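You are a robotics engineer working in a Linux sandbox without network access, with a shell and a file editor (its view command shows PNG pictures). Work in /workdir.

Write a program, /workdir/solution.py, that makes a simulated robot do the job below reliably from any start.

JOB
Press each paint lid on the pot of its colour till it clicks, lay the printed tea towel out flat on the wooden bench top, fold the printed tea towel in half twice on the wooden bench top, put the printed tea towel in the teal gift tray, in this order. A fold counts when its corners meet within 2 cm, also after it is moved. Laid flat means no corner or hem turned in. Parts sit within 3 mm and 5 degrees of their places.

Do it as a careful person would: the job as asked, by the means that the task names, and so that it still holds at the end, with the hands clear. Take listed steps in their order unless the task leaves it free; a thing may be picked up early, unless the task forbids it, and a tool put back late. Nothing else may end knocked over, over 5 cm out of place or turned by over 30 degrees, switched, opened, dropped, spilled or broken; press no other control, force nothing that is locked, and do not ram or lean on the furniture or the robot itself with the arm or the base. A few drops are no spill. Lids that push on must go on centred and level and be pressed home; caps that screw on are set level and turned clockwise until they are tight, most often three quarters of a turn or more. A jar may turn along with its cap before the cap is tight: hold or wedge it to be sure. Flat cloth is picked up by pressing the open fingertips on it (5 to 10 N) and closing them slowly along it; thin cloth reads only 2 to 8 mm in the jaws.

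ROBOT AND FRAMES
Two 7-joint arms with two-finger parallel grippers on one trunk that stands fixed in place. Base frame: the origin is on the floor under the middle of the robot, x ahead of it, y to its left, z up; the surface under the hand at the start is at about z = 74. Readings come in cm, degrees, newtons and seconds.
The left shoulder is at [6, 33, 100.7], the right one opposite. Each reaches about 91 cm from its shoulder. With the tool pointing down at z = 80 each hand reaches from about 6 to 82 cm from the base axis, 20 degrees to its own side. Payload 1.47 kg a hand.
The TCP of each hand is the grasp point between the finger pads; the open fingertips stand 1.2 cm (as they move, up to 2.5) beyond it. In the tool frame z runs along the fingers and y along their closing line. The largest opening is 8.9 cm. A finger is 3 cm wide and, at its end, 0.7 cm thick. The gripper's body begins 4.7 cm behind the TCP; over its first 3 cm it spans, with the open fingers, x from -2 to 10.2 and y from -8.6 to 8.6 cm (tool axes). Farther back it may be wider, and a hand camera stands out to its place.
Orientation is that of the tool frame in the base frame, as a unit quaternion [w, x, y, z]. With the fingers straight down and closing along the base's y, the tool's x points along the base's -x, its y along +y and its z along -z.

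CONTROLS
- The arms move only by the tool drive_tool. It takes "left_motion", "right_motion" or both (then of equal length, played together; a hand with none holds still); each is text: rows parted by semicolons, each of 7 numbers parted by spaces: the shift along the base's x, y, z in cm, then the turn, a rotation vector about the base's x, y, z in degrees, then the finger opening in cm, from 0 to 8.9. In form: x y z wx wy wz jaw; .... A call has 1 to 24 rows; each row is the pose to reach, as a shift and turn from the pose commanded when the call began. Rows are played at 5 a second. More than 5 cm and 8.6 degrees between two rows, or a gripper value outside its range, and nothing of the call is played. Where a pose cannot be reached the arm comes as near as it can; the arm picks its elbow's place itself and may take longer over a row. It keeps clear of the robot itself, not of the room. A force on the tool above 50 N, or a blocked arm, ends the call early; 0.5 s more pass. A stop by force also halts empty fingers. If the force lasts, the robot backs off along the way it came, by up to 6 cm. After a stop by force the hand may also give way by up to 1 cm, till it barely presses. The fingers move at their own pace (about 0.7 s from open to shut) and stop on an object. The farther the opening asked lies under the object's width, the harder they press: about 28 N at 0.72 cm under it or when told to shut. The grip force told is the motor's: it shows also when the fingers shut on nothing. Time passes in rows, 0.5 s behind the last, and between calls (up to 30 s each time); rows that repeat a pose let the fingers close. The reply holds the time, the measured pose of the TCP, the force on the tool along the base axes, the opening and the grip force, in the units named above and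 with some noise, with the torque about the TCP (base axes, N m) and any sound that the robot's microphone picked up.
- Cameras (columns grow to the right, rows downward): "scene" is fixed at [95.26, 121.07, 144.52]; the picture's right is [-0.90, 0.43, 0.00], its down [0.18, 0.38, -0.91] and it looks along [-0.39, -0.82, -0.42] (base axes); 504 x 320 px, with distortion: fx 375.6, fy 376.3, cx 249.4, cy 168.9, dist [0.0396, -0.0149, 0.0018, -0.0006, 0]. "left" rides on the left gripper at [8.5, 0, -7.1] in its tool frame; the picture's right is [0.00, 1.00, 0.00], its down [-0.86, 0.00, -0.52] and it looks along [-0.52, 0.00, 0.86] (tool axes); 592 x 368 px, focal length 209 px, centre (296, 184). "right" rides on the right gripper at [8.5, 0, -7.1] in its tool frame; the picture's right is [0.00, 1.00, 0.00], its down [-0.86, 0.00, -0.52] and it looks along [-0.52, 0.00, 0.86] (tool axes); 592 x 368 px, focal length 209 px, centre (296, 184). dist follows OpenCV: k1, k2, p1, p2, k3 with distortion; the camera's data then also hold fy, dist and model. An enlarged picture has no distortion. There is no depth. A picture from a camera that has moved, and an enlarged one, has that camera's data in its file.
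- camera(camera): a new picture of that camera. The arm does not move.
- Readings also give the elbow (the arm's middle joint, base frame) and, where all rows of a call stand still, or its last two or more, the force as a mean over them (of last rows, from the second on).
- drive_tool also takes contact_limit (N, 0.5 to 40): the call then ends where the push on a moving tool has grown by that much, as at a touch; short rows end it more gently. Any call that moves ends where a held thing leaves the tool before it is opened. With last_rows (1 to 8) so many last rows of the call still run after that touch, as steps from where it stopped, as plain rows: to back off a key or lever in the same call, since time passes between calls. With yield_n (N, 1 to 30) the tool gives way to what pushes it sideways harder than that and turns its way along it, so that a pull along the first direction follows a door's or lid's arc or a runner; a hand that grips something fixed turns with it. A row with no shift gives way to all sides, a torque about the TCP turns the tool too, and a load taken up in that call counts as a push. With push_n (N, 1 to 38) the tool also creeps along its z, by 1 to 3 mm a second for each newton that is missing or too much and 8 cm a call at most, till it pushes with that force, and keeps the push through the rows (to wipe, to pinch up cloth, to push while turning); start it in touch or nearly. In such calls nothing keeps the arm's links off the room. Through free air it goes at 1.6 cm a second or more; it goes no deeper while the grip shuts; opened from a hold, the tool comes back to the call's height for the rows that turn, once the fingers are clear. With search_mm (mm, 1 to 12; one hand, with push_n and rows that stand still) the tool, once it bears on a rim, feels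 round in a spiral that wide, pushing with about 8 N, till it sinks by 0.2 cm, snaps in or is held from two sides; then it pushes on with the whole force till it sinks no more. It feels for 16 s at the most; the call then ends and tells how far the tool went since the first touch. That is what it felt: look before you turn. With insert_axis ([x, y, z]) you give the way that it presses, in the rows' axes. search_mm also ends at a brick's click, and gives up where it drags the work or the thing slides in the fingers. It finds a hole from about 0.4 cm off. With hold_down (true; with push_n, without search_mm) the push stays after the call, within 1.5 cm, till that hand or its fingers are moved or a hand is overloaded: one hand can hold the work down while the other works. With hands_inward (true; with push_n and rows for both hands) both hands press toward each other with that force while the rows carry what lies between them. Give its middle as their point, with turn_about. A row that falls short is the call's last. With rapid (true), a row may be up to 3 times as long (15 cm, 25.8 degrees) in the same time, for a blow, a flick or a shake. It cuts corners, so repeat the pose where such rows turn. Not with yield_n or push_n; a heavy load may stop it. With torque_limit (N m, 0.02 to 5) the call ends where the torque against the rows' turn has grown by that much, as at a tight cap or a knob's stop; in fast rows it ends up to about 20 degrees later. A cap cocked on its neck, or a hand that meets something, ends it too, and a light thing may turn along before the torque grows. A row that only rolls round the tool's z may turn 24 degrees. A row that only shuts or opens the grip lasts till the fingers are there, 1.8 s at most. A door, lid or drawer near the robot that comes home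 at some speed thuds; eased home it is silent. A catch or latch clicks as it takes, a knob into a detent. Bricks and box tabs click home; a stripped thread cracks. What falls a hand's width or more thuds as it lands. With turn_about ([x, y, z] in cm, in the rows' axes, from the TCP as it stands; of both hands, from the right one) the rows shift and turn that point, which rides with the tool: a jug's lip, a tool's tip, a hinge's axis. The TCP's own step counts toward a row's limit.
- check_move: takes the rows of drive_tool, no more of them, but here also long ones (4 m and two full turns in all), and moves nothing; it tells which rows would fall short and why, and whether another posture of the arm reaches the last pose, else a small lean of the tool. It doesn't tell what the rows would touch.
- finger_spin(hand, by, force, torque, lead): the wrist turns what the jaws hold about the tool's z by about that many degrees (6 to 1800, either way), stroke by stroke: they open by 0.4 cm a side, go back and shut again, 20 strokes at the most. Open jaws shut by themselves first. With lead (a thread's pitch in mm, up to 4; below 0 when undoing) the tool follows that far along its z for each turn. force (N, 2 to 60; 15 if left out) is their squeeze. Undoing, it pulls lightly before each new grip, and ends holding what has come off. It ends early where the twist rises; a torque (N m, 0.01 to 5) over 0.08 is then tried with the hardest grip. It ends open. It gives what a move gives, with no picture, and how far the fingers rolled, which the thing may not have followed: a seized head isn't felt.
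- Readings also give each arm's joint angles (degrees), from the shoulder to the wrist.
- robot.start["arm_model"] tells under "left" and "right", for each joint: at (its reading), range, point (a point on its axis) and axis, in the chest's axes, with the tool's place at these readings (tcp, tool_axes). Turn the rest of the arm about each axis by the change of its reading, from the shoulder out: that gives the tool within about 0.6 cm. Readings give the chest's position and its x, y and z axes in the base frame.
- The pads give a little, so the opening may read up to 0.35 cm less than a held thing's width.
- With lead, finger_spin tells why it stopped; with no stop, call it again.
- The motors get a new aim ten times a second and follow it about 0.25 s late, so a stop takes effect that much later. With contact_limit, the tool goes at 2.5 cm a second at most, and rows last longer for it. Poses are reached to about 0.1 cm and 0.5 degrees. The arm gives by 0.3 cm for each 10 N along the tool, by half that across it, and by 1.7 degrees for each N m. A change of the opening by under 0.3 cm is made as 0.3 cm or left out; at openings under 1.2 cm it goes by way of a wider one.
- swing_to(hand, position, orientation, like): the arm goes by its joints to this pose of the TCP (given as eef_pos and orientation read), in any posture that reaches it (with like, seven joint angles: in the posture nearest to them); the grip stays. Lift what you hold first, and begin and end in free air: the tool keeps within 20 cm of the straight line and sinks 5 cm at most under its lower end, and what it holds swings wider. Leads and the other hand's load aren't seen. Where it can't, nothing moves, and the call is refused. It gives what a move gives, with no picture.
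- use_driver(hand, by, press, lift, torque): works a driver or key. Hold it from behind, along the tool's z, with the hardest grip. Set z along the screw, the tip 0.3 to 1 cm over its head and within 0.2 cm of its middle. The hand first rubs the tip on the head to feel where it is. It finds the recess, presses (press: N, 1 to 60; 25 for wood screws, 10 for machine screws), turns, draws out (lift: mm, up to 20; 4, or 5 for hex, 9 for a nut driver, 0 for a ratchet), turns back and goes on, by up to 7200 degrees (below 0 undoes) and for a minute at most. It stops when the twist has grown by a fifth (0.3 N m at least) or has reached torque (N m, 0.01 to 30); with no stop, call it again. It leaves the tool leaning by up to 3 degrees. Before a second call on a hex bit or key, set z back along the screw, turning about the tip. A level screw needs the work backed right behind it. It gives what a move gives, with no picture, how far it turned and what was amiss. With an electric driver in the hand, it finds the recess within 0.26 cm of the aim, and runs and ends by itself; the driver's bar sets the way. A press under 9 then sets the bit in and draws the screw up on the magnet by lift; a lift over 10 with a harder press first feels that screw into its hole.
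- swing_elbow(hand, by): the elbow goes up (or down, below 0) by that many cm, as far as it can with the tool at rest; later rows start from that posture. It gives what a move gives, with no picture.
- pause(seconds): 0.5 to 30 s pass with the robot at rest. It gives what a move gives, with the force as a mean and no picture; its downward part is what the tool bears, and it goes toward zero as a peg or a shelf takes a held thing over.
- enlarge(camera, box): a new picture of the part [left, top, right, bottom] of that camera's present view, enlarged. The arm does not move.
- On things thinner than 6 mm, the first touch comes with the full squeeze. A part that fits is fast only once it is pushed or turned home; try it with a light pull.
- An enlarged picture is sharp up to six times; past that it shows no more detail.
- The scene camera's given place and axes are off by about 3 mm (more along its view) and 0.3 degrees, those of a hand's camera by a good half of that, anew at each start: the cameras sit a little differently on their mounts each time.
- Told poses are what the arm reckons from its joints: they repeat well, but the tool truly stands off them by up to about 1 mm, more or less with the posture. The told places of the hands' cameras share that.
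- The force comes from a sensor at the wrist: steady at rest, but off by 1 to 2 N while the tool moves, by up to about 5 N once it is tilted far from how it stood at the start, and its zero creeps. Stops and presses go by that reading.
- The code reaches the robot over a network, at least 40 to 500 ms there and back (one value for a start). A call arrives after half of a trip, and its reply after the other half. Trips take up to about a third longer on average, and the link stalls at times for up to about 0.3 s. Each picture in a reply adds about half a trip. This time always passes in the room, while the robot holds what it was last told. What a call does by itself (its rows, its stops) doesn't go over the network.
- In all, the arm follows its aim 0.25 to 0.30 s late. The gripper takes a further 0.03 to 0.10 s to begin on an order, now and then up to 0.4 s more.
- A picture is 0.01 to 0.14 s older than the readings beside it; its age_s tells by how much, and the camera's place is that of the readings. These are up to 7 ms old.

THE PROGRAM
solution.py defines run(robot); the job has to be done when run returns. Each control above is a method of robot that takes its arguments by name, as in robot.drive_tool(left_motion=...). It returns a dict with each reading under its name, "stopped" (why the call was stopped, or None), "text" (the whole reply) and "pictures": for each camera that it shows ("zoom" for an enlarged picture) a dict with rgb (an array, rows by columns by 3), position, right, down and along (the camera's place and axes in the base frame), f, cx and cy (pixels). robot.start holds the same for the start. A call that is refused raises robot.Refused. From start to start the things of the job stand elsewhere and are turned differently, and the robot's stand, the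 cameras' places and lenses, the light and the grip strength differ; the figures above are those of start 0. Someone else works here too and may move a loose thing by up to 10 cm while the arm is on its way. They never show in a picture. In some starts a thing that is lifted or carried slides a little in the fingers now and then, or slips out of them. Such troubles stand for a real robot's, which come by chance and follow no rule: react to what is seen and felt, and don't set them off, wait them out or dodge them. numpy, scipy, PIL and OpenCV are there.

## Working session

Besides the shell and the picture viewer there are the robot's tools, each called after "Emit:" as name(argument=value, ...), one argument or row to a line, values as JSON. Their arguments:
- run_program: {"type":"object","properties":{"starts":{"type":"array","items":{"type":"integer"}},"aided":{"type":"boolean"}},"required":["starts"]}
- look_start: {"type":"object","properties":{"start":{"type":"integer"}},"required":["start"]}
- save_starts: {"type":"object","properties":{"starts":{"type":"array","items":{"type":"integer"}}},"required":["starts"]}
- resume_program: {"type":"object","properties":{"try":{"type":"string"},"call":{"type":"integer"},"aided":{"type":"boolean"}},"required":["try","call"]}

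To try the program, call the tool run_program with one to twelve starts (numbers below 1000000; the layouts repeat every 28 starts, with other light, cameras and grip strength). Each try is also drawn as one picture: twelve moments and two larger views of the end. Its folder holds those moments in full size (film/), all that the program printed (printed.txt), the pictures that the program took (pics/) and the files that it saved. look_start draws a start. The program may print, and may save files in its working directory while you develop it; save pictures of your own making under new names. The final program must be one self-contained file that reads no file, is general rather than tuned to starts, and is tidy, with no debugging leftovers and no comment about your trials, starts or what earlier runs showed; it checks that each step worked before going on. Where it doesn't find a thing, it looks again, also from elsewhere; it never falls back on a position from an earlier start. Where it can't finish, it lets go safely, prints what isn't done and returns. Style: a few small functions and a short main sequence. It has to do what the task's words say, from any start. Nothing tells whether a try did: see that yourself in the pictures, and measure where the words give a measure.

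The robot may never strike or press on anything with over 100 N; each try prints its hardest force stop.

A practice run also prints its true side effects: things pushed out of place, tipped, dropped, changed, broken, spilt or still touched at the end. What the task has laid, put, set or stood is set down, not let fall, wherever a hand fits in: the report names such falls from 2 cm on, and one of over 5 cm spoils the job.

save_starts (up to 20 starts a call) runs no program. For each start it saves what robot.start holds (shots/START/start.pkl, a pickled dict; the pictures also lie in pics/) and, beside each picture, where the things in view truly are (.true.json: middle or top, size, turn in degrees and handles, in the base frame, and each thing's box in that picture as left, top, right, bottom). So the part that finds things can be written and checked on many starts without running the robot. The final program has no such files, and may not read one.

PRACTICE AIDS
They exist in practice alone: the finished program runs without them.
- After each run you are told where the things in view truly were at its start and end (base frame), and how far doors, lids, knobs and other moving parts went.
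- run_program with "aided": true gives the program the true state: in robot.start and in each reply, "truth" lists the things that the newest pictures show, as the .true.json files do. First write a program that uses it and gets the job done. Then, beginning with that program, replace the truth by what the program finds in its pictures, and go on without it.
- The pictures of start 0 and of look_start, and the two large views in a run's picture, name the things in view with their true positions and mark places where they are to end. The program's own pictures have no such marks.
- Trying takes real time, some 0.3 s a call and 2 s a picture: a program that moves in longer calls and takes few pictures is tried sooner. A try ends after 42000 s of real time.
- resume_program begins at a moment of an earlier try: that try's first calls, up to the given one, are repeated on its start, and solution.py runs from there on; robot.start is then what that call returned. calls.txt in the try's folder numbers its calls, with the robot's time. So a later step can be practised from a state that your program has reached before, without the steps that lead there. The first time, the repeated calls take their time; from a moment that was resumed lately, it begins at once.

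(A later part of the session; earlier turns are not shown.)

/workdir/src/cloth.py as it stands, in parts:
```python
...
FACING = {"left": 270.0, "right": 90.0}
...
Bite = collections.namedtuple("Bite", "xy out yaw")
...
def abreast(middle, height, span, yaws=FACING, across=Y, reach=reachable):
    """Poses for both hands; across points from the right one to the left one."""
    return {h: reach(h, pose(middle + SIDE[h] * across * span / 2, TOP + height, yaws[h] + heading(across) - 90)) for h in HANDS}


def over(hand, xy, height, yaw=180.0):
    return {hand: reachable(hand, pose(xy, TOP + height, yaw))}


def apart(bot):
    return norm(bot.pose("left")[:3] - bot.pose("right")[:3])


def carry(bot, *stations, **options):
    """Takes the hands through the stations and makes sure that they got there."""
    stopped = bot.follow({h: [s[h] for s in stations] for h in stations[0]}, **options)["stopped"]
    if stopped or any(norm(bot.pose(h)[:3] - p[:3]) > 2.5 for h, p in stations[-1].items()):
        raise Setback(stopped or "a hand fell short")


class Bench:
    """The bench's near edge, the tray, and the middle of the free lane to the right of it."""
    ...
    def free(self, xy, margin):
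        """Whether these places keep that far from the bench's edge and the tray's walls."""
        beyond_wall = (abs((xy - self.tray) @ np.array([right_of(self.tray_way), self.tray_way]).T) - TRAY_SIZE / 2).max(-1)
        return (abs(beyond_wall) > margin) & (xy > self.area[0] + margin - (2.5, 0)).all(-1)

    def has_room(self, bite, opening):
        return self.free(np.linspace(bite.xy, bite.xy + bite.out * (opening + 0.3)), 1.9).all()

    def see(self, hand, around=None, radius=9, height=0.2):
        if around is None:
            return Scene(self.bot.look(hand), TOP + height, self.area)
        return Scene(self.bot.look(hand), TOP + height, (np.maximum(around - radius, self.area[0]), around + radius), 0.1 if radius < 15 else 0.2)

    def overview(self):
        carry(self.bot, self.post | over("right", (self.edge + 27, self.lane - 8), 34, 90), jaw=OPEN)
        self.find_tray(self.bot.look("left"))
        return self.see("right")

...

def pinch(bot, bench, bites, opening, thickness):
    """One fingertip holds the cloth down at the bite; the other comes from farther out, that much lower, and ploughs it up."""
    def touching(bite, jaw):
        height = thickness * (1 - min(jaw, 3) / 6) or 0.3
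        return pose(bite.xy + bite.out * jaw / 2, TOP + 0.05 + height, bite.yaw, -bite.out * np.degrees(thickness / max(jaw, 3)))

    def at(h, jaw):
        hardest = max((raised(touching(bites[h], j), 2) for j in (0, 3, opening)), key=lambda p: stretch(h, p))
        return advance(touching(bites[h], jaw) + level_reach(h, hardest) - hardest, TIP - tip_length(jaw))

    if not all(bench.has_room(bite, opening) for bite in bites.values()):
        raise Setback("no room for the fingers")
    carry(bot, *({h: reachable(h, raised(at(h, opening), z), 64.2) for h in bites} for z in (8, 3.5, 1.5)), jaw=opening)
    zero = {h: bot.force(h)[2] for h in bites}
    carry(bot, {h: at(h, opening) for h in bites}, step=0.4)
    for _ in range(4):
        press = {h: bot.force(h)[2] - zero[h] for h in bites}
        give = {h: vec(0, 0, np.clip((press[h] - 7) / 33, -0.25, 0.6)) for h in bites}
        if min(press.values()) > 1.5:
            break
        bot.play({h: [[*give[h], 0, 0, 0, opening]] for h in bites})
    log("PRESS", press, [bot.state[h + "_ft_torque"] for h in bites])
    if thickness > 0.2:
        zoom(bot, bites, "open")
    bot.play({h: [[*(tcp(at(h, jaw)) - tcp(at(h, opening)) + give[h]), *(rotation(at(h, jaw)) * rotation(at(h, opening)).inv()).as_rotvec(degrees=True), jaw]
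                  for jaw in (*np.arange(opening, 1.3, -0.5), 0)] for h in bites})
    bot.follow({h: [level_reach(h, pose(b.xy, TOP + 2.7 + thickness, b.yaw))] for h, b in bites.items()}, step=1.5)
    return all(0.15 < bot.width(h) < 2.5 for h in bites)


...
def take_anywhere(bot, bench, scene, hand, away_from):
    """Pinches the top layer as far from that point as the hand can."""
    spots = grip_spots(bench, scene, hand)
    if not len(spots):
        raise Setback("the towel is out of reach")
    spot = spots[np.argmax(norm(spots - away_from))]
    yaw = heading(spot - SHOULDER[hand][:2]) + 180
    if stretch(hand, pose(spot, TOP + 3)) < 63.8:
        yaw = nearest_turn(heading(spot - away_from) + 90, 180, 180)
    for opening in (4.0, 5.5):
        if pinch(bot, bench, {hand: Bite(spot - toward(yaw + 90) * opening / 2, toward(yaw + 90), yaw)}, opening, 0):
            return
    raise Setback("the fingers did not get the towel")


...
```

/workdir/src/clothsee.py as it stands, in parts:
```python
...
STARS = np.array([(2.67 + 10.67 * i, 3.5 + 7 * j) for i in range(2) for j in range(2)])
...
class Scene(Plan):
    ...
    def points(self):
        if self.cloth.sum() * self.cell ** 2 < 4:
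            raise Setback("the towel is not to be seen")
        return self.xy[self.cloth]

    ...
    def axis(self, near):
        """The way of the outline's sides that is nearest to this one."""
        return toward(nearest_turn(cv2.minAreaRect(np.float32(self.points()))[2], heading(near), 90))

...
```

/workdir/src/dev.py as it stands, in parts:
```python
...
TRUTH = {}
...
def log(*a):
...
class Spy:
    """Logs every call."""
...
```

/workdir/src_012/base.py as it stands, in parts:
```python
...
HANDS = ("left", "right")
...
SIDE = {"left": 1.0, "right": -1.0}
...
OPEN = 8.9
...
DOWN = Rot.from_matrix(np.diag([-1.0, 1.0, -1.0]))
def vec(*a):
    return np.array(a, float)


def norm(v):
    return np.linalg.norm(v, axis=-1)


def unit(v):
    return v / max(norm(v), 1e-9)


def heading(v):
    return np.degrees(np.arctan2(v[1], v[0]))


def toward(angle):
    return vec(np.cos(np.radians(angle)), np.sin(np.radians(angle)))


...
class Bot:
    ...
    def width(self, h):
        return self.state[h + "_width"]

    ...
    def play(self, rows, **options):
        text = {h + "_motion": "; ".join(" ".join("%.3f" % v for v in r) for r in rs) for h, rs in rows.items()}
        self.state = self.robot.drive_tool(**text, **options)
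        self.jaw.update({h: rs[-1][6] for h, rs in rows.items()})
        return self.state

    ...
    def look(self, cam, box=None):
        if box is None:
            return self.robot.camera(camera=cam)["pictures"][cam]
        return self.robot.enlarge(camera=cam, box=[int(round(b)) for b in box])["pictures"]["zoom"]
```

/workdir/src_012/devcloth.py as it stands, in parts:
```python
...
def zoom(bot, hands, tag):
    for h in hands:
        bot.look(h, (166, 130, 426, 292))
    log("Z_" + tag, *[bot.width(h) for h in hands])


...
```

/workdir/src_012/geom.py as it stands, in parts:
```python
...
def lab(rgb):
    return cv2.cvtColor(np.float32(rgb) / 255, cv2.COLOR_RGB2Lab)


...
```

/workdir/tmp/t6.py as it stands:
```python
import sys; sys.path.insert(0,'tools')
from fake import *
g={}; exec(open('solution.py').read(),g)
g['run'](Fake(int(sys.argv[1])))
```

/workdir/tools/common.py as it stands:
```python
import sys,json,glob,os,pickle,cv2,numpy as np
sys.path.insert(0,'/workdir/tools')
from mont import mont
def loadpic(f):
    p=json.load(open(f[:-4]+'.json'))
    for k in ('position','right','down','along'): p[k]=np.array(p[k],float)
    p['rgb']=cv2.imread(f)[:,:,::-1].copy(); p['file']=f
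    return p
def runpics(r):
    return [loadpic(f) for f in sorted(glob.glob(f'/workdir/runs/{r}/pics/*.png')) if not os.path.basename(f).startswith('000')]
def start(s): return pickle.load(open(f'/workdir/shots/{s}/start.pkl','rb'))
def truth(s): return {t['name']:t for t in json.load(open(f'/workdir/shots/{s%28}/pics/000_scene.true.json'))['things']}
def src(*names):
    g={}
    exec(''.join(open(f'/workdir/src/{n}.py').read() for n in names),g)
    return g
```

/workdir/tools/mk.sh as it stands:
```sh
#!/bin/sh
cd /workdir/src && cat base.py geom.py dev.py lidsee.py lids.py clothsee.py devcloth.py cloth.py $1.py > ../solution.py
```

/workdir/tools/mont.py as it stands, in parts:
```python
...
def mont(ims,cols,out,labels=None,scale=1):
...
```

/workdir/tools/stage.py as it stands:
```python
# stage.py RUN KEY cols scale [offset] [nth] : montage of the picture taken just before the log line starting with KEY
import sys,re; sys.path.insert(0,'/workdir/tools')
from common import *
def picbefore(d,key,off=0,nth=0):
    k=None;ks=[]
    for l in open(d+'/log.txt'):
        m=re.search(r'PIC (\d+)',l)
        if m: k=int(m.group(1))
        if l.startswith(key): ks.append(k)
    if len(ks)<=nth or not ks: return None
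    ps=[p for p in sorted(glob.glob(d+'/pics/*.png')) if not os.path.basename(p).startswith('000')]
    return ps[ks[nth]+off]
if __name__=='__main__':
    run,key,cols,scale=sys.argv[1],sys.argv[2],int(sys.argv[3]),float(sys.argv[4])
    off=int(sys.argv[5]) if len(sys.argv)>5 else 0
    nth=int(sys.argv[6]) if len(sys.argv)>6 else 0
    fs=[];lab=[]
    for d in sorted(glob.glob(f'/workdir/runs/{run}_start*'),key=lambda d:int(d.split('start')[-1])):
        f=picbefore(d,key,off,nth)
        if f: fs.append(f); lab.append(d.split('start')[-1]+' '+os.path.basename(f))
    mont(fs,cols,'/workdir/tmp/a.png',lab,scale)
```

View /workdir/tmp/a.png

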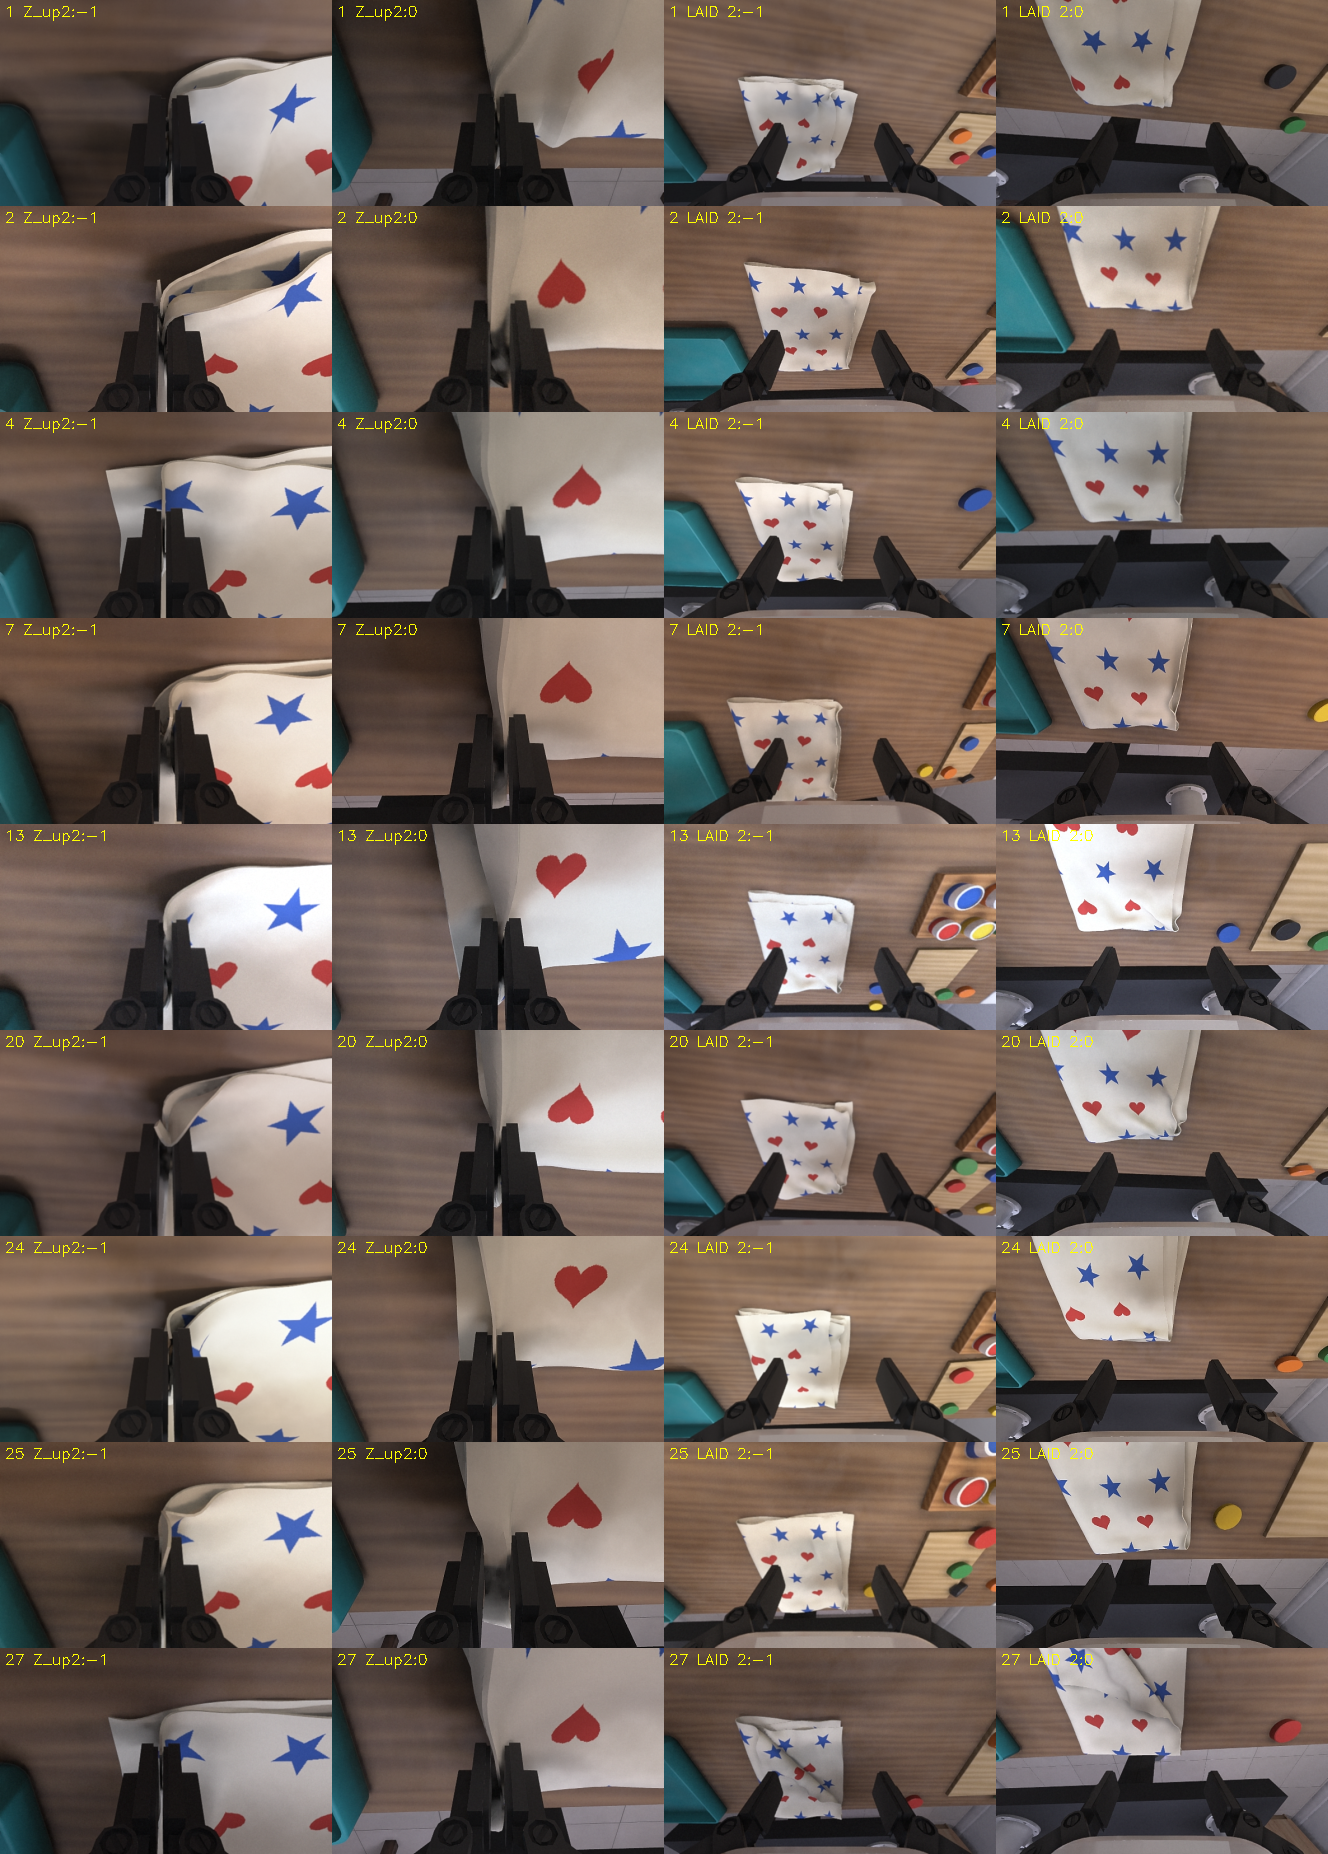

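```bash
cd /workdir && cat > tools/fs.py <<'EOF'
# fs.py RUN layers [starts]: corner bookkeeping through a fold
import sys,re,glob,numpy as np
L=sys.argv[2]
for d in sorted(glob.glob(f'/workdir/runs/{sys.argv[1]}_*'),key=lambda d:d):
    if len(sys.argv)>3 and d.split('start')[-1] not in sys.argv[3].split(','): continue
    P={};out=[]
    for l in open(d+'/log.txt'):
        for h,p in re.findall(r'([lr]) n=\d+ (\[[^\]]*\])',l): P[h]=np.array(eval(p))
        w=l.split()
        if len(w)>1 and w[0] in('ENDS','HELD','TAILS','LAID') and w[1]==L:
            c=np.array(eval(re.search(r'TW (\[\[.*\]\])',l).group(1)))
            seen=re.findall(r'\[[-\d.]+, [-\d.]+\]',l.split('TW')[0])
            out.append('  %-5s hand %s seen %s true %s'%(w[0],P['l'][:3].round(1).tolist(),' '.join(seen[-2:]),' '.join('(%.1f %.1f %.1f)'%(*x[:2],x[2]-74) for x in c)))
    if out: print(d[14:]); print('\n'.join(out))
EOF
python tools/fs.py 013 2 1,2,7,13,20,24,25
```

```text
013_start1
  ENDS  hand [57.4, 5.8, 84.2] seen [59.16, 8.22] [34.3, 8.32] true (59.2 8.1 0.7) (59.4 -26.5 0.1) (58.7 -26.6 1.0) (57.9 8.3 1.0)
  HELD  hand [57.3, 2.0, 81.0] seen  true (58.0 2.0 8.0) (59.4 -26.3 0.1) (58.7 -26.4 1.1) (56.6 2.0 9.4)
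  TAILS hand [57.3, -8.5, 81.0] seen [59.96, -17.3] [35.2, -20.0] true (58.0 -8.5 8.0) (59.9 -16.8 0.1) (59.3 -16.8 1.1) (56.5 -8.5 9.4)
  LAID  hand [58.1, -15.0, 83.9] seen [56.88, -14.5] [33.04, -15.7] true (58.7 -16.8 1.2) (60.0 -17.7 0.1) (59.3 -17.7 0.6) (57.9 -20.7 0.5)
013_start13
  ENDS  hand [53.3, 14.1, 84.1] seen [54.56, 17.4] [30.25, 17.54] true (56.5 -16.9 0.8) (54.0 17.7 0.4) (54.7 17.6 0.6) (55.7 -16.5 1.6)
  HELD  hand [52.7, 10.4, 81.0] seen  true (56.5 -16.9 0.8) (53.0 11.6 6.4) (53.6 10.6 8.3) (55.7 -16.5 1.6)
  TAILS hand [53.8, -8.7, 81.1] seen [56.18, -17.1] [31.97, -16.9] true (56.5 -16.6 0.8) (54.1 -7.5 6.4) (54.7 -8.5 8.4) (55.7 -16.1 1.6)
  LAID  hand [54.5, -14.7, 84.1] seen [56.82, -19.27] [32.3, -17.57] true (56.6 -18.1 0.2) (54.1 -15.1 2.4) (56.3 -18.3 1.2) (56.0 -18.6 1.1)
013_start2
  ENDS  hand [53.2, -7.4, 84.1] seen [53.9, -4.08] [30.9, -3.3] true (54.1 -39.1 2.0) (54.2 -4.2 1.8) (55.1 -4.8 1.2) (54.8 -39.1 1.1)
  HELD  hand [51.9, -11.1, 81.0] seen  true (54.0 -39.0 2.0) (53.3 -11.0 8.7) (54.5 -11.1 6.8) (54.6 -39.0 1.1)
  TAILS hand [52.8, -12.6, 81.0] seen [55.8, -20.41] [32.48, -20.51] true (56.4 -19.6 1.9) (54.1 -12.5 8.7) (55.3 -12.6 6.8) (56.8 -19.7 1.0)
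  LAID  hand [53.8, -18.0, 83.9] seen [56.6, -25.81] [33.59, -23.56] true (57.6 -21.7 1.1) (56.4 -26.0 0.2) (57.6 -22.6 2.4) (57.4 -21.7 0.4)
013_start20
  ENDS  hand [53.0, 6.5, 84.0] seen [53.86, 9.41] [30.57, 7.93] true (54.4 8.6 2.1) (56.3 -25.8 0.1) (56.7 -25.4 0.1) (54.6 9.0 0.8)
  HELD  hand [52.5, 3.5, 81.0] seen  true (55.1 4.1 8.8) (56.5 -25.2 0.1) (56.8 -24.8 0.1) (54.3 3.8 7.4)
  TAILS hand [53.7, -8.6, 81.0] seen [56.91, -16.5] [32.57, -18.0] true (56.3 -8.2 8.7) (56.5 -16.4 0.1) (56.9 -16.0 0.1) (55.5 -8.4 7.3)
  LAID  hand [54.6, -14.2, 84.1] seen [56.38, -14.43] [31.5, -17.36] true (57.7 -17.8 0.1) (56.5 -16.6 0.1) (56.9 -16.0 0.1) (56.5 -17.0 1.1)
013_start24
  ENDS  hand [54.4, 3.0, 84.0] seen [56.2, 5.22] [31.0, 6.52] true (56.4 -29.7 0.7) (56.1 5.3 0.6) (55.5 4.9 0.5) (55.6 -28.7 0.5)
  HELD  hand [54.1, -0.5, 81.0] seen  true (56.3 -29.7 0.7) (55.5 -0.6 7.7) (54.1 -0.5 8.4) (55.6 -28.7 0.5)
  TAILS hand [54.9, -8.6, 81.0] seen [57.33, -18.5] [32.5, -18.2] true (57.2 -18.1 0.8) (56.2 -8.6 7.7) (54.9 -8.6 8.3) (56.7 -16.8 0.6)
  LAID  hand [55.7, -16.1, 83.7] seen [57.85, -20.3] [33.09, -18.0] true (57.2 -19.5 0.3) (58.1 -16.3 0.9) (55.9 -18.5 1.3) (56.9 -18.7 0.4)
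013_start25
  ENDS  hand [56.3, 13.7, 84.0] seen [58.0, 17.0] [34.5, 17.8] true (58.5 -17.9 1.9) (57.7 16.9 1.7) (58.3 15.7 0.1) (58.3 -18.0 0.6)
  HELD  hand [56.0, 10.8, 81.0] seen  true (58.5 -17.6 1.9) (58.8 10.4 9.5) (58.1 10.7 7.9) (58.3 -17.8 0.6)
  TAILS hand [56.3, -8.6, 81.0] seen [58.08, -17.7] [34.3, -17.5] true (58.5 -17.4 1.9) (59.0 -8.9 9.5) (58.3 -8.6 7.9) (58.2 -17.6 0.6)
  LAID  hand [56.0, -15.2, 83.7] seen [59.42, -20.0] [34.79, -20.49] true (59.5 -17.8 0.3) (59.0 -19.7 0.2) (58.9 -16.6 0.6) (58.5 -17.9 0.1)
013_start7
  ENDS  hand [52.9, -12.2, 84.1] seen [54.7, -8.76] [30.3, -8.36] true (56.0 -43.2 1.5) (54.7 -8.8 1.5) (54.5 -8.5 0.1) (55.9 -43.3 0.1)
  HELD  hand [52.7, -15.8, 80.9] seen  true (55.8 -43.1 1.5) (53.5 -15.6 8.7) (53.5 -15.2 6.5) (55.6 -43.2 0.1)
  TAILS hand [53.4, -17.8, 81.1] seen [56.29, -25.49] [31.6, -26.79] true (56.4 -25.1 1.5) (54.2 -17.7 8.7) (54.2 -17.8 6.5) (56.2 -25.2 0.1)
  LAID  hand [54.4, -23.2, 84.0] seen [55.32, -23.78] [29.41, -25.94] true (56.7 -25.2 0.8) (55.5 -26.8 1.6) (55.4 -25.6 1.1) (56.2 -25.4 0.1)
```

```bash
cd /workdir && python - <<'EOF'
import sys; sys.path.insert(0,'/workdir/tools')
from stage import *
ims=[];lab=[]
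for s,n in ((4,0),(13,0),(20,0),(24,2),(25,0),(27,1)):
    d=f'/workdir/runs/013_start{s}'
    for k,o,m in (('HELD 4',-1,n),('HELD 4',0,n),('VIEW_tray',-1,0),('VIEW_tray',0,0)):
        f=picbefore(d,k,o,m); im=cv2.imread(f)
        if 'scene' in f: im=im[90:290,130:452]
        ims.append(cv2.resize(im,(592,368))); lab.append(f'{s} {k}')
mont(ims,4,'/workdir/tmp/a.png',lab,0.62)
EOF
```

```text
(no output)
```

View /workdir/tmp/a.png

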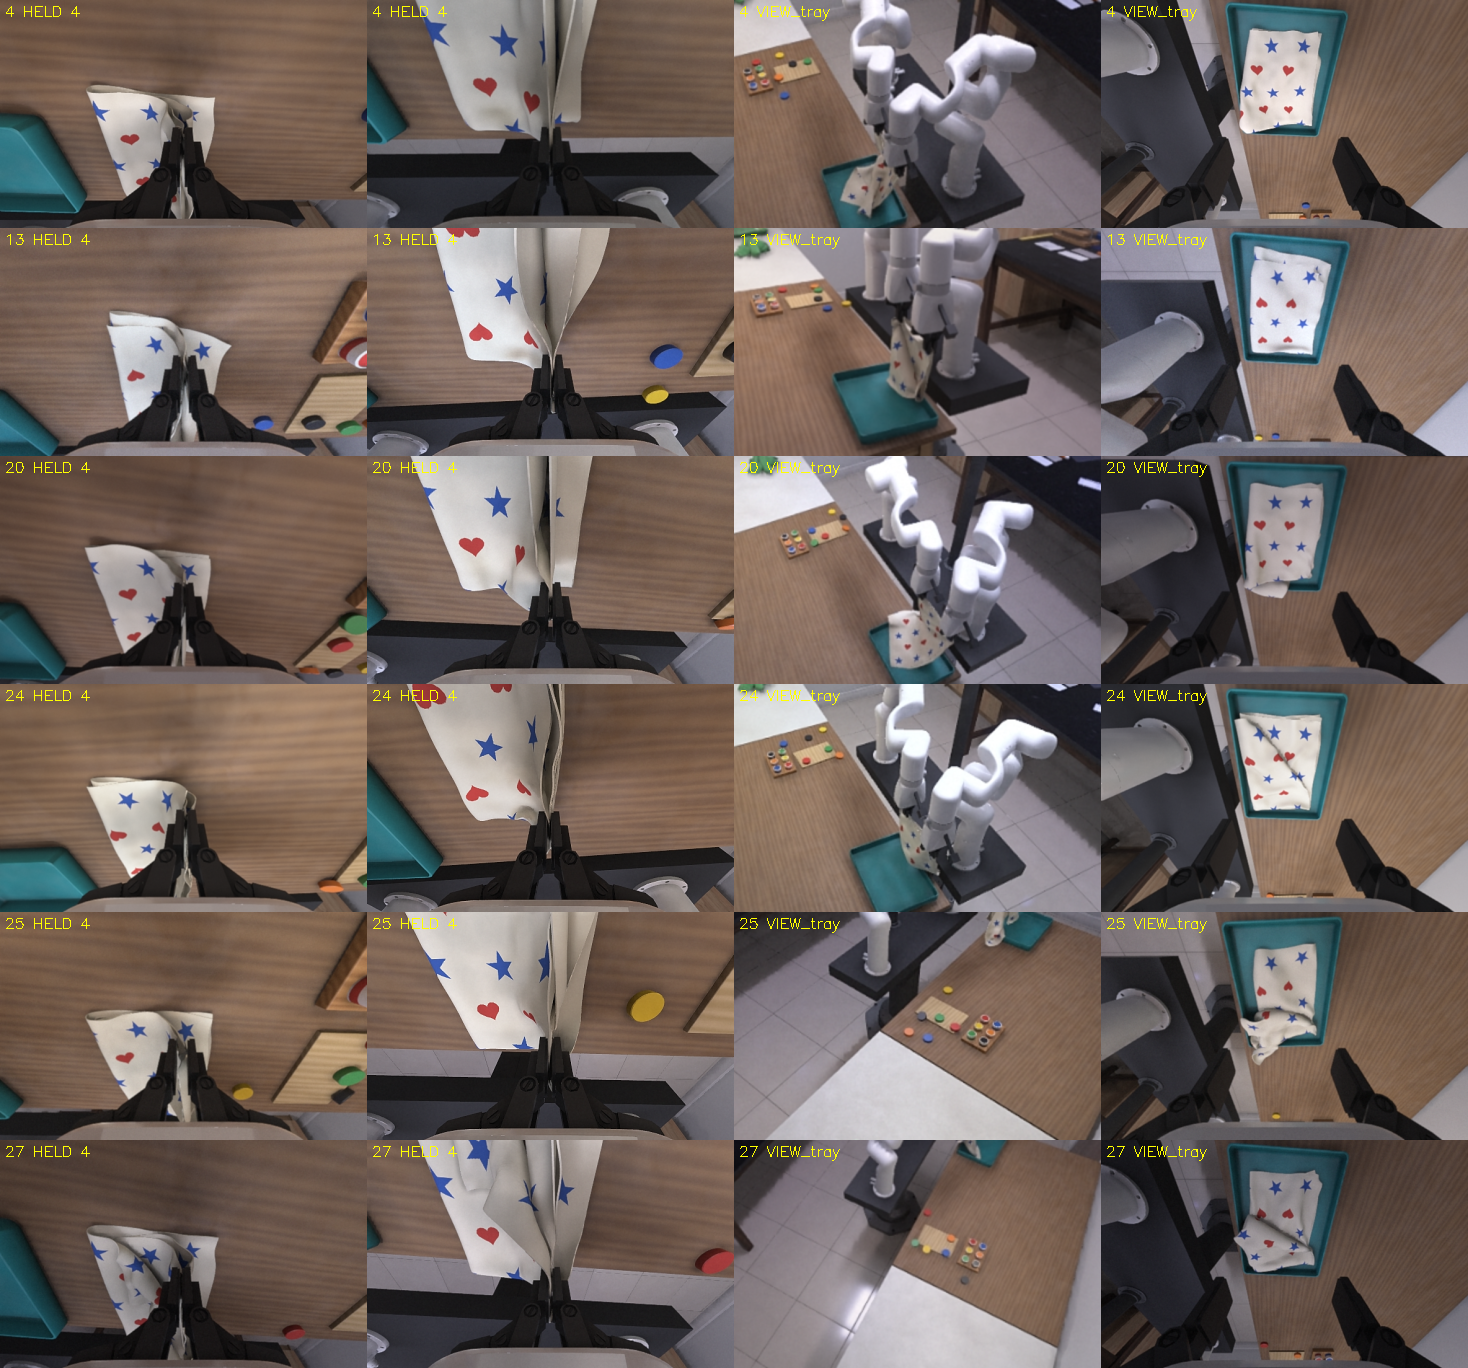

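```bash
cd /workdir && python - <<'EOF'
import re,glob,numpy as np
for s in (1,2,4,7,13,20,24,25,27,53):
    out=[];P={}
    for l in open(f'runs/013_start{s}/log.txt'):
        for h,p in re.findall(r'([lr]) n=\d+ (\[[^\]]*\])',l): P[h]=np.array(eval(p))
        w=l.split()
        if w and (w[0]=='VIEW_flat' and float(w[4])>0.75 or w[:2] in(['HELD','1'],['TAILS','1'],['LAID','1'])):
            c=np.array(eval(re.search(r'TW (\[\[.*\]\])',l).group(1)))
            if w[0]=='VIEW_flat': out.append('\n   V '+' '.join('%s%.1f'%('nF'[int(x[0]>58)],x[2]-74) for x in c))
            elif w[0]=='LAID':
                out.append('LAID '+' '.join('(%.1f %.1f %.1f)'%(*(x[:2]-min(P.values(),key=lambda p:abs(p[1]-x[1]))[:2]),x[2]-74) for x in c))
            else: out.append(w[0][0]+' '+' '.join('%d(%.1f %.1f %.1f)'%(i,*(x-p[:3])) for i,x in enumerate(c) for p in P.values() if np.linalg.norm(x-p[:3])<5))
    print(s,' | '.join(out))
EOF
```

```text
1 
   V n0.1 F0.7 F0.5 n0.5 | 
   V n0.1 n1.5 F0.3 F0.7 | H 0(0.1 2.4 0.1) 1(-0.0 -1.3 2.8) | 
   V F1.6 F0.1 n0.9 n0.2 | H 2(0.0 -1.1 1.3) 3(0.0 1.4 1.5) | T 2(0.1 -1.1 1.4) 3(0.0 1.3 1.6) | LAID (3.7 1.3 0.7) (2.3 -1.4 0.1) (1.6 -1.5 1.0) (2.4 1.5 1.0)
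2 
   V n0.1 n0.1 F0.1 F1.0 | H 0(-0.1 -2.1 -0.1) 1(0.1 2.5 0.5) | 
   V F1.5 F1.0 n0.5 n0.1 | H 2(-0.0 2.7 -0.0) 3(0.0 -2.3 -0.0) | 
   V n0.1 n0.2 F1.6 F1.7 | H 0(-0.0 -1.2 -0.0) 1(-0.1 2.1 0.1) | T 0(0.0 -1.2 -0.0) 1(-0.0 2.1 0.1) | LAID (2.2 -1.0 2.0) (2.1 2.0 1.8) (3.0 1.4 1.2) (2.9 -1.0 1.1) | 
   V F1.1 F0.1 n0.1 n1.5 | H 2(-0.1 -0.9 2.0) 3(0.3 2.6 1.1) | 
   V n1.0 n1.5 F0.6 F0.1
4 
   V n0.1 n0.1 F0.2 F0.2 | H 0(-0.1 -1.9 -0.1) 1(-0.1 2.5 -0.1) | 
   V F1.5 F1.6 n0.7 n1.1 | H 2(-0.1 1.4 1.2) 3(-0.0 -2.0 1.9) | 
   V n0.1 n0.1 F1.3 F0.1 | H 0(-0.1 -0.9 0.0) 1(-0.0 1.7 -0.1) | T 0(-0.2 -0.9 -0.0) 1(0.0 1.6 -0.0) | LAID (2.3 -0.9 1.6) (2.2 1.5 1.8) (2.8 1.3 0.4) (2.5 -1.1 0.1)
7 
   V n0.1 n0.2 F0.1 F0.1 | H 0(0.0 -1.9 -0.1) 1(0.1 2.5 -0.0) | 
   V F1.6 F1.5 n0.7 n1.4 | H 2(-0.1 1.0 2.0) 3(0.2 -2.1 1.8) | 
   V n0.1 n0.1 F1.0 F0.1 | H 0(-0.1 -1.2 0.0) 1(0.0 1.4 0.1) | T 0(-0.0 -1.2 -0.1) 1(-0.0 1.4 0.1) | LAID (3.0 -1.2 1.5) (2.5 1.2 1.5) (2.3 1.5 0.1) (2.9 -1.3 0.1)
13 
   V n0.1 n0.2 F1.0 F0.7 | H 0(-0.5 -1.7 0.1) 1(0.5 2.3 0.8) | 
   V F1.7 F1.6 n0.5 n0.3 | H 2(0.0 1.3 0.8) 3(0.0 -0.5 2.0) | T 2(-0.0 1.4 0.8) 3(0.1 -0.4 2.0) | LAID (3.5 -1.0 0.8) (2.0 1.7 0.4) (2.8 1.6 0.6) (2.7 -0.6 1.6)
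20 
   V F0.1 F0.3 n0.2 n0.2 | H 2(-0.4 -1.7 1.7) 3(0.3 1.5 0.2) | 
   V n0.1 n1.8 F0.1 F1.1 | H 0(-0.1 1.0 0.1) 1(-0.0 -1.3 1.7) | T 0(-0.1 1.0 0.0) 1(-0.0 -1.3 1.6) | LAID (2.0 0.7 2.1) (2.6 -1.7 0.1) (3.0 -1.3 0.1) (2.2 1.1 0.8)
24 
   V n0.1 n0.1 F0.1 F0.1 | H 0(-0.1 -2.2 0.1) 1(0.1 2.2 -0.0) | 
   V F1.5 F1.6 n1.1 n1.1 | H 2(0.0 0.8 1.3) 3(-0.0 -0.3 1.3) | T 2(-0.0 0.7 1.4) 3(-0.0 -0.3 1.4) | LAID (3.1 -1.6 0.7) (2.4 1.5 0.6) (1.8 1.1 0.5) (2.3 -0.6 0.5)
25 
   V n0.1 n0.1 F0.6 F2.0 | H 0(-0.1 -1.0 -0.1) 1(0.0 1.7 0.0) | T 0(-0.0 -1.0 -0.1) 1(0.0 1.7 -0.1) | LAID (2.4 -1.0 1.9) (2.1 1.8 1.7) (2.6 0.6 0.1) (2.1 -1.1 0.6)
27 
   V n0.4 n0.1 F0.4 F0.2 | H 0(-0.0 -2.7 0.0) 1(-0.1 1.5 -0.1) | 
   V F1.5 F1.5 n0.5 n0.1 | H 2(0.1 1.5 1.6) 3(-0.0 -2.4 0.0) | 
   V n0.1 n0.1 F0.2 F1.5 | H 0(-0.0 -1.6 -0.1) 1(-0.1 1.3 0.0) | T 0(-0.1 -1.6 0.0) 1(-0.1 1.3 0.1) | LAID (2.2 -1.5 2.0) (1.7 1.4 2.1) (2.9 1.4 0.1) (2.8 -1.1 0.9)
53 
   V n1.6 F0.8 F0.1 n0.1 | 
   V n0.1 F1.5 F0.7 n0.1 | 
   V n0.1 n1.2 F1.5 F0.1 | H 0(0.0 1.6 -0.1) 1(0.1 -0.3 0.2) | T 0(-0.1 1.6 -0.0) 1(0.1 -0.3 0.2)
```

```bash
cd /workdir && cp -r src src_013
python - <<'EOF'
s=open('src/cloth.py').read()
def swap(start,end,new):
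    global s
    a=s.index(start); b=s.index(end,a) if end else len(s)
    s=s[:a]+new+s[b:]
swap('    def has_room','    def see','''    def has_room(self, bite, opening):
        middle, half = bite.xy + bite.out * opening / 2, toward(bite.yaw + 90) * (opening / 2 + 0.3)
        return self.free(np.linspace(middle - half, middle + half), 1.9).all()

''')
s=s.replace('def pinch(bot, bench, bites, opening, thickness):','def pinch(bot, bench, bites, opening, thickness, base=0.0, force=7):')
s=s.replace('height = thickness * (1 - min(jaw, 3) / 6) or 0.3','height = base + thickness * (1 - min(jaw, 3) / 6)')
s=s.replace('np.clip((press[h] - 7) / 33, -0.25, 0.6)','np.clip((press[h] - force) / 33, -force / 30, 0.6)')
s=s.replace('toward(yaw + 90), yaw)}, opening, 0):','toward(yaw + 90), yaw)}, opening, 0, 0.3):')
open('src/cloth.py','w').write(s)
EOF
cat > src/e10.py <<'EOF'


def C():
    return " ".join("(%.1f %.1f %.1f)" % (c[0], c[1], c[2] - 74) for c in TRUTH["printed tea towel"]["own_corners"])


def let_fall(bot, hands, out):
    bot.play({h: [[*(out * jaw / 2), rise, 0, 0, 0, jaw] for jaw, rise in ((1.3, 0), (2.3, 0.2), (3.4, 0.5), (3.4, 1), (3.4, 5.5))] for h in hands})


def tent1(bot, bench, scene):
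    middle, across = scene.points().mean(0), scene.axis(Y)
    carry(bot, abreast(middle, 10, 30, FACING, across), jaw=OPEN)
    stars = {h: min(bench.see(h, middle + SIDE[h] * across * 14, height=0.13).stars, key=lambda s: norm(s - middle - SIDE[h] * across * 14)) for h in HANDS}
    across = unit(stars["left"] - stars["right"])
    log("X STARS", *stars.values(), middle, C())
    bites = {h: Bite(stars[h] + SIDE[h] * across * 1.5, 0 * X, FACING[h] + heading(across) - 90) for h in HANDS}
    held = pinch(bot, bench, bites, 4.0, 0, 0.0)
    zoom(bot, HANDS, "t1")
    span = apart(bot)
    log("X HELD", held, span, [bot.width(h) for h in HANDS], C())
    x, y, H = bench.edge, bench.lane, 22
    carry(bot, abreast(vec(x + 14, y), H + 2, span), abreast(vec(x - 3, y), H + 3, span), abreast(vec(x - 3, y), H - 5, span), step=3.5)
    bot.look("left"); log("X HANG", C())
    carry(bot, *(abreast(vec(x + a, y), z, span) for a, z in ((H - 5, 5), (H + 2, 2), (H + 4, 0.6))), step=2.5)
    bot.look("left"); log("X DOWN", C())
    let_fall(bot, HANDS, X)
    scene = bench.overview()
    log("X VIEW_t1", C())
    return scene


def main(robot):
    bot = Bot(Spy(robot))
    bench = Bench(bot)
    log("BENCH", bench.edge, bench.lane, TRUTH["wooden bench top"]["top"][0] - 40)
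    scene = tent1(bot, bench, bench.overview())
    y = scene.points().mean(0)[1]
    for force, opening, inset in ((7, 4, 1.5), (15, 5.5, 1.0), (3, 5.5, 1.5)):
        carry(bot, over("right", (bench.edge + 5, y), 10), jaw=OPEN)
        s = bench.see("right", vec(bench.edge + 5, y))
        p = s.points(); x = p[abs(p[:, 1] - y) < 2][:, 0].min()
        log("X EDGE", x, C())
        held = pinch(bot, bench, {"right": Bite(vec(x + inset, y), 0 * X, 180)}, opening, 0, 0.13, force)
        carry(bot, over("right", (x + inset + 2.5, y), 6), step=2)
        bot.look("right")
        log("X B", force, opening, inset, bot.width("right"), C())
        carry(bot, over("right", (x + inset, y), 1.5), over("right", (x + inset, y), 0.25), step=1)
        bot.play({"right": [[0, 0, z, 0, 0, 0, j] for z, j in ((0, 2), (0, 3), (0, opening), (0, opening), (4, opening))]})
    bench.overview(); log("X END", C())


def run(robot):
    try:
        main(robot)
    except Exception:
        log(_tb.format_exc())
EOF
tools/mk.sh e10; grep -n -B4 "^VIEW_flat 2" runs/013_start24/log.txt | cut -c1-70; python tmp/t6.py 24 2>&1 | tail -3
```

```text
101-#77 [1465] t=168.1  l n=12 [48.1, 25.08, 116.05, 179.89, 0.11, -0.
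102-#78 [1467] PIC 18 left [[74.7, -27.9, 75.5], [74.5, 6.6, 75.6], [2
103-TRAYSEEN [34.98, 28.32] [29.71, 22.63] 87.27 [35.1, 28.4, 74.4] -9
104-#79 [1469] PIC 19 right [[74.7, -27.9, 75.5], [74.5, 6.6, 75.6], [
105:VIEW_flat 2 True 2 1.07 [([26.3, -28.2], np.float64(0.0)), ([25.8,
  File "<string>", line 747, in __init__
Setback: the tray is not to be seen
```

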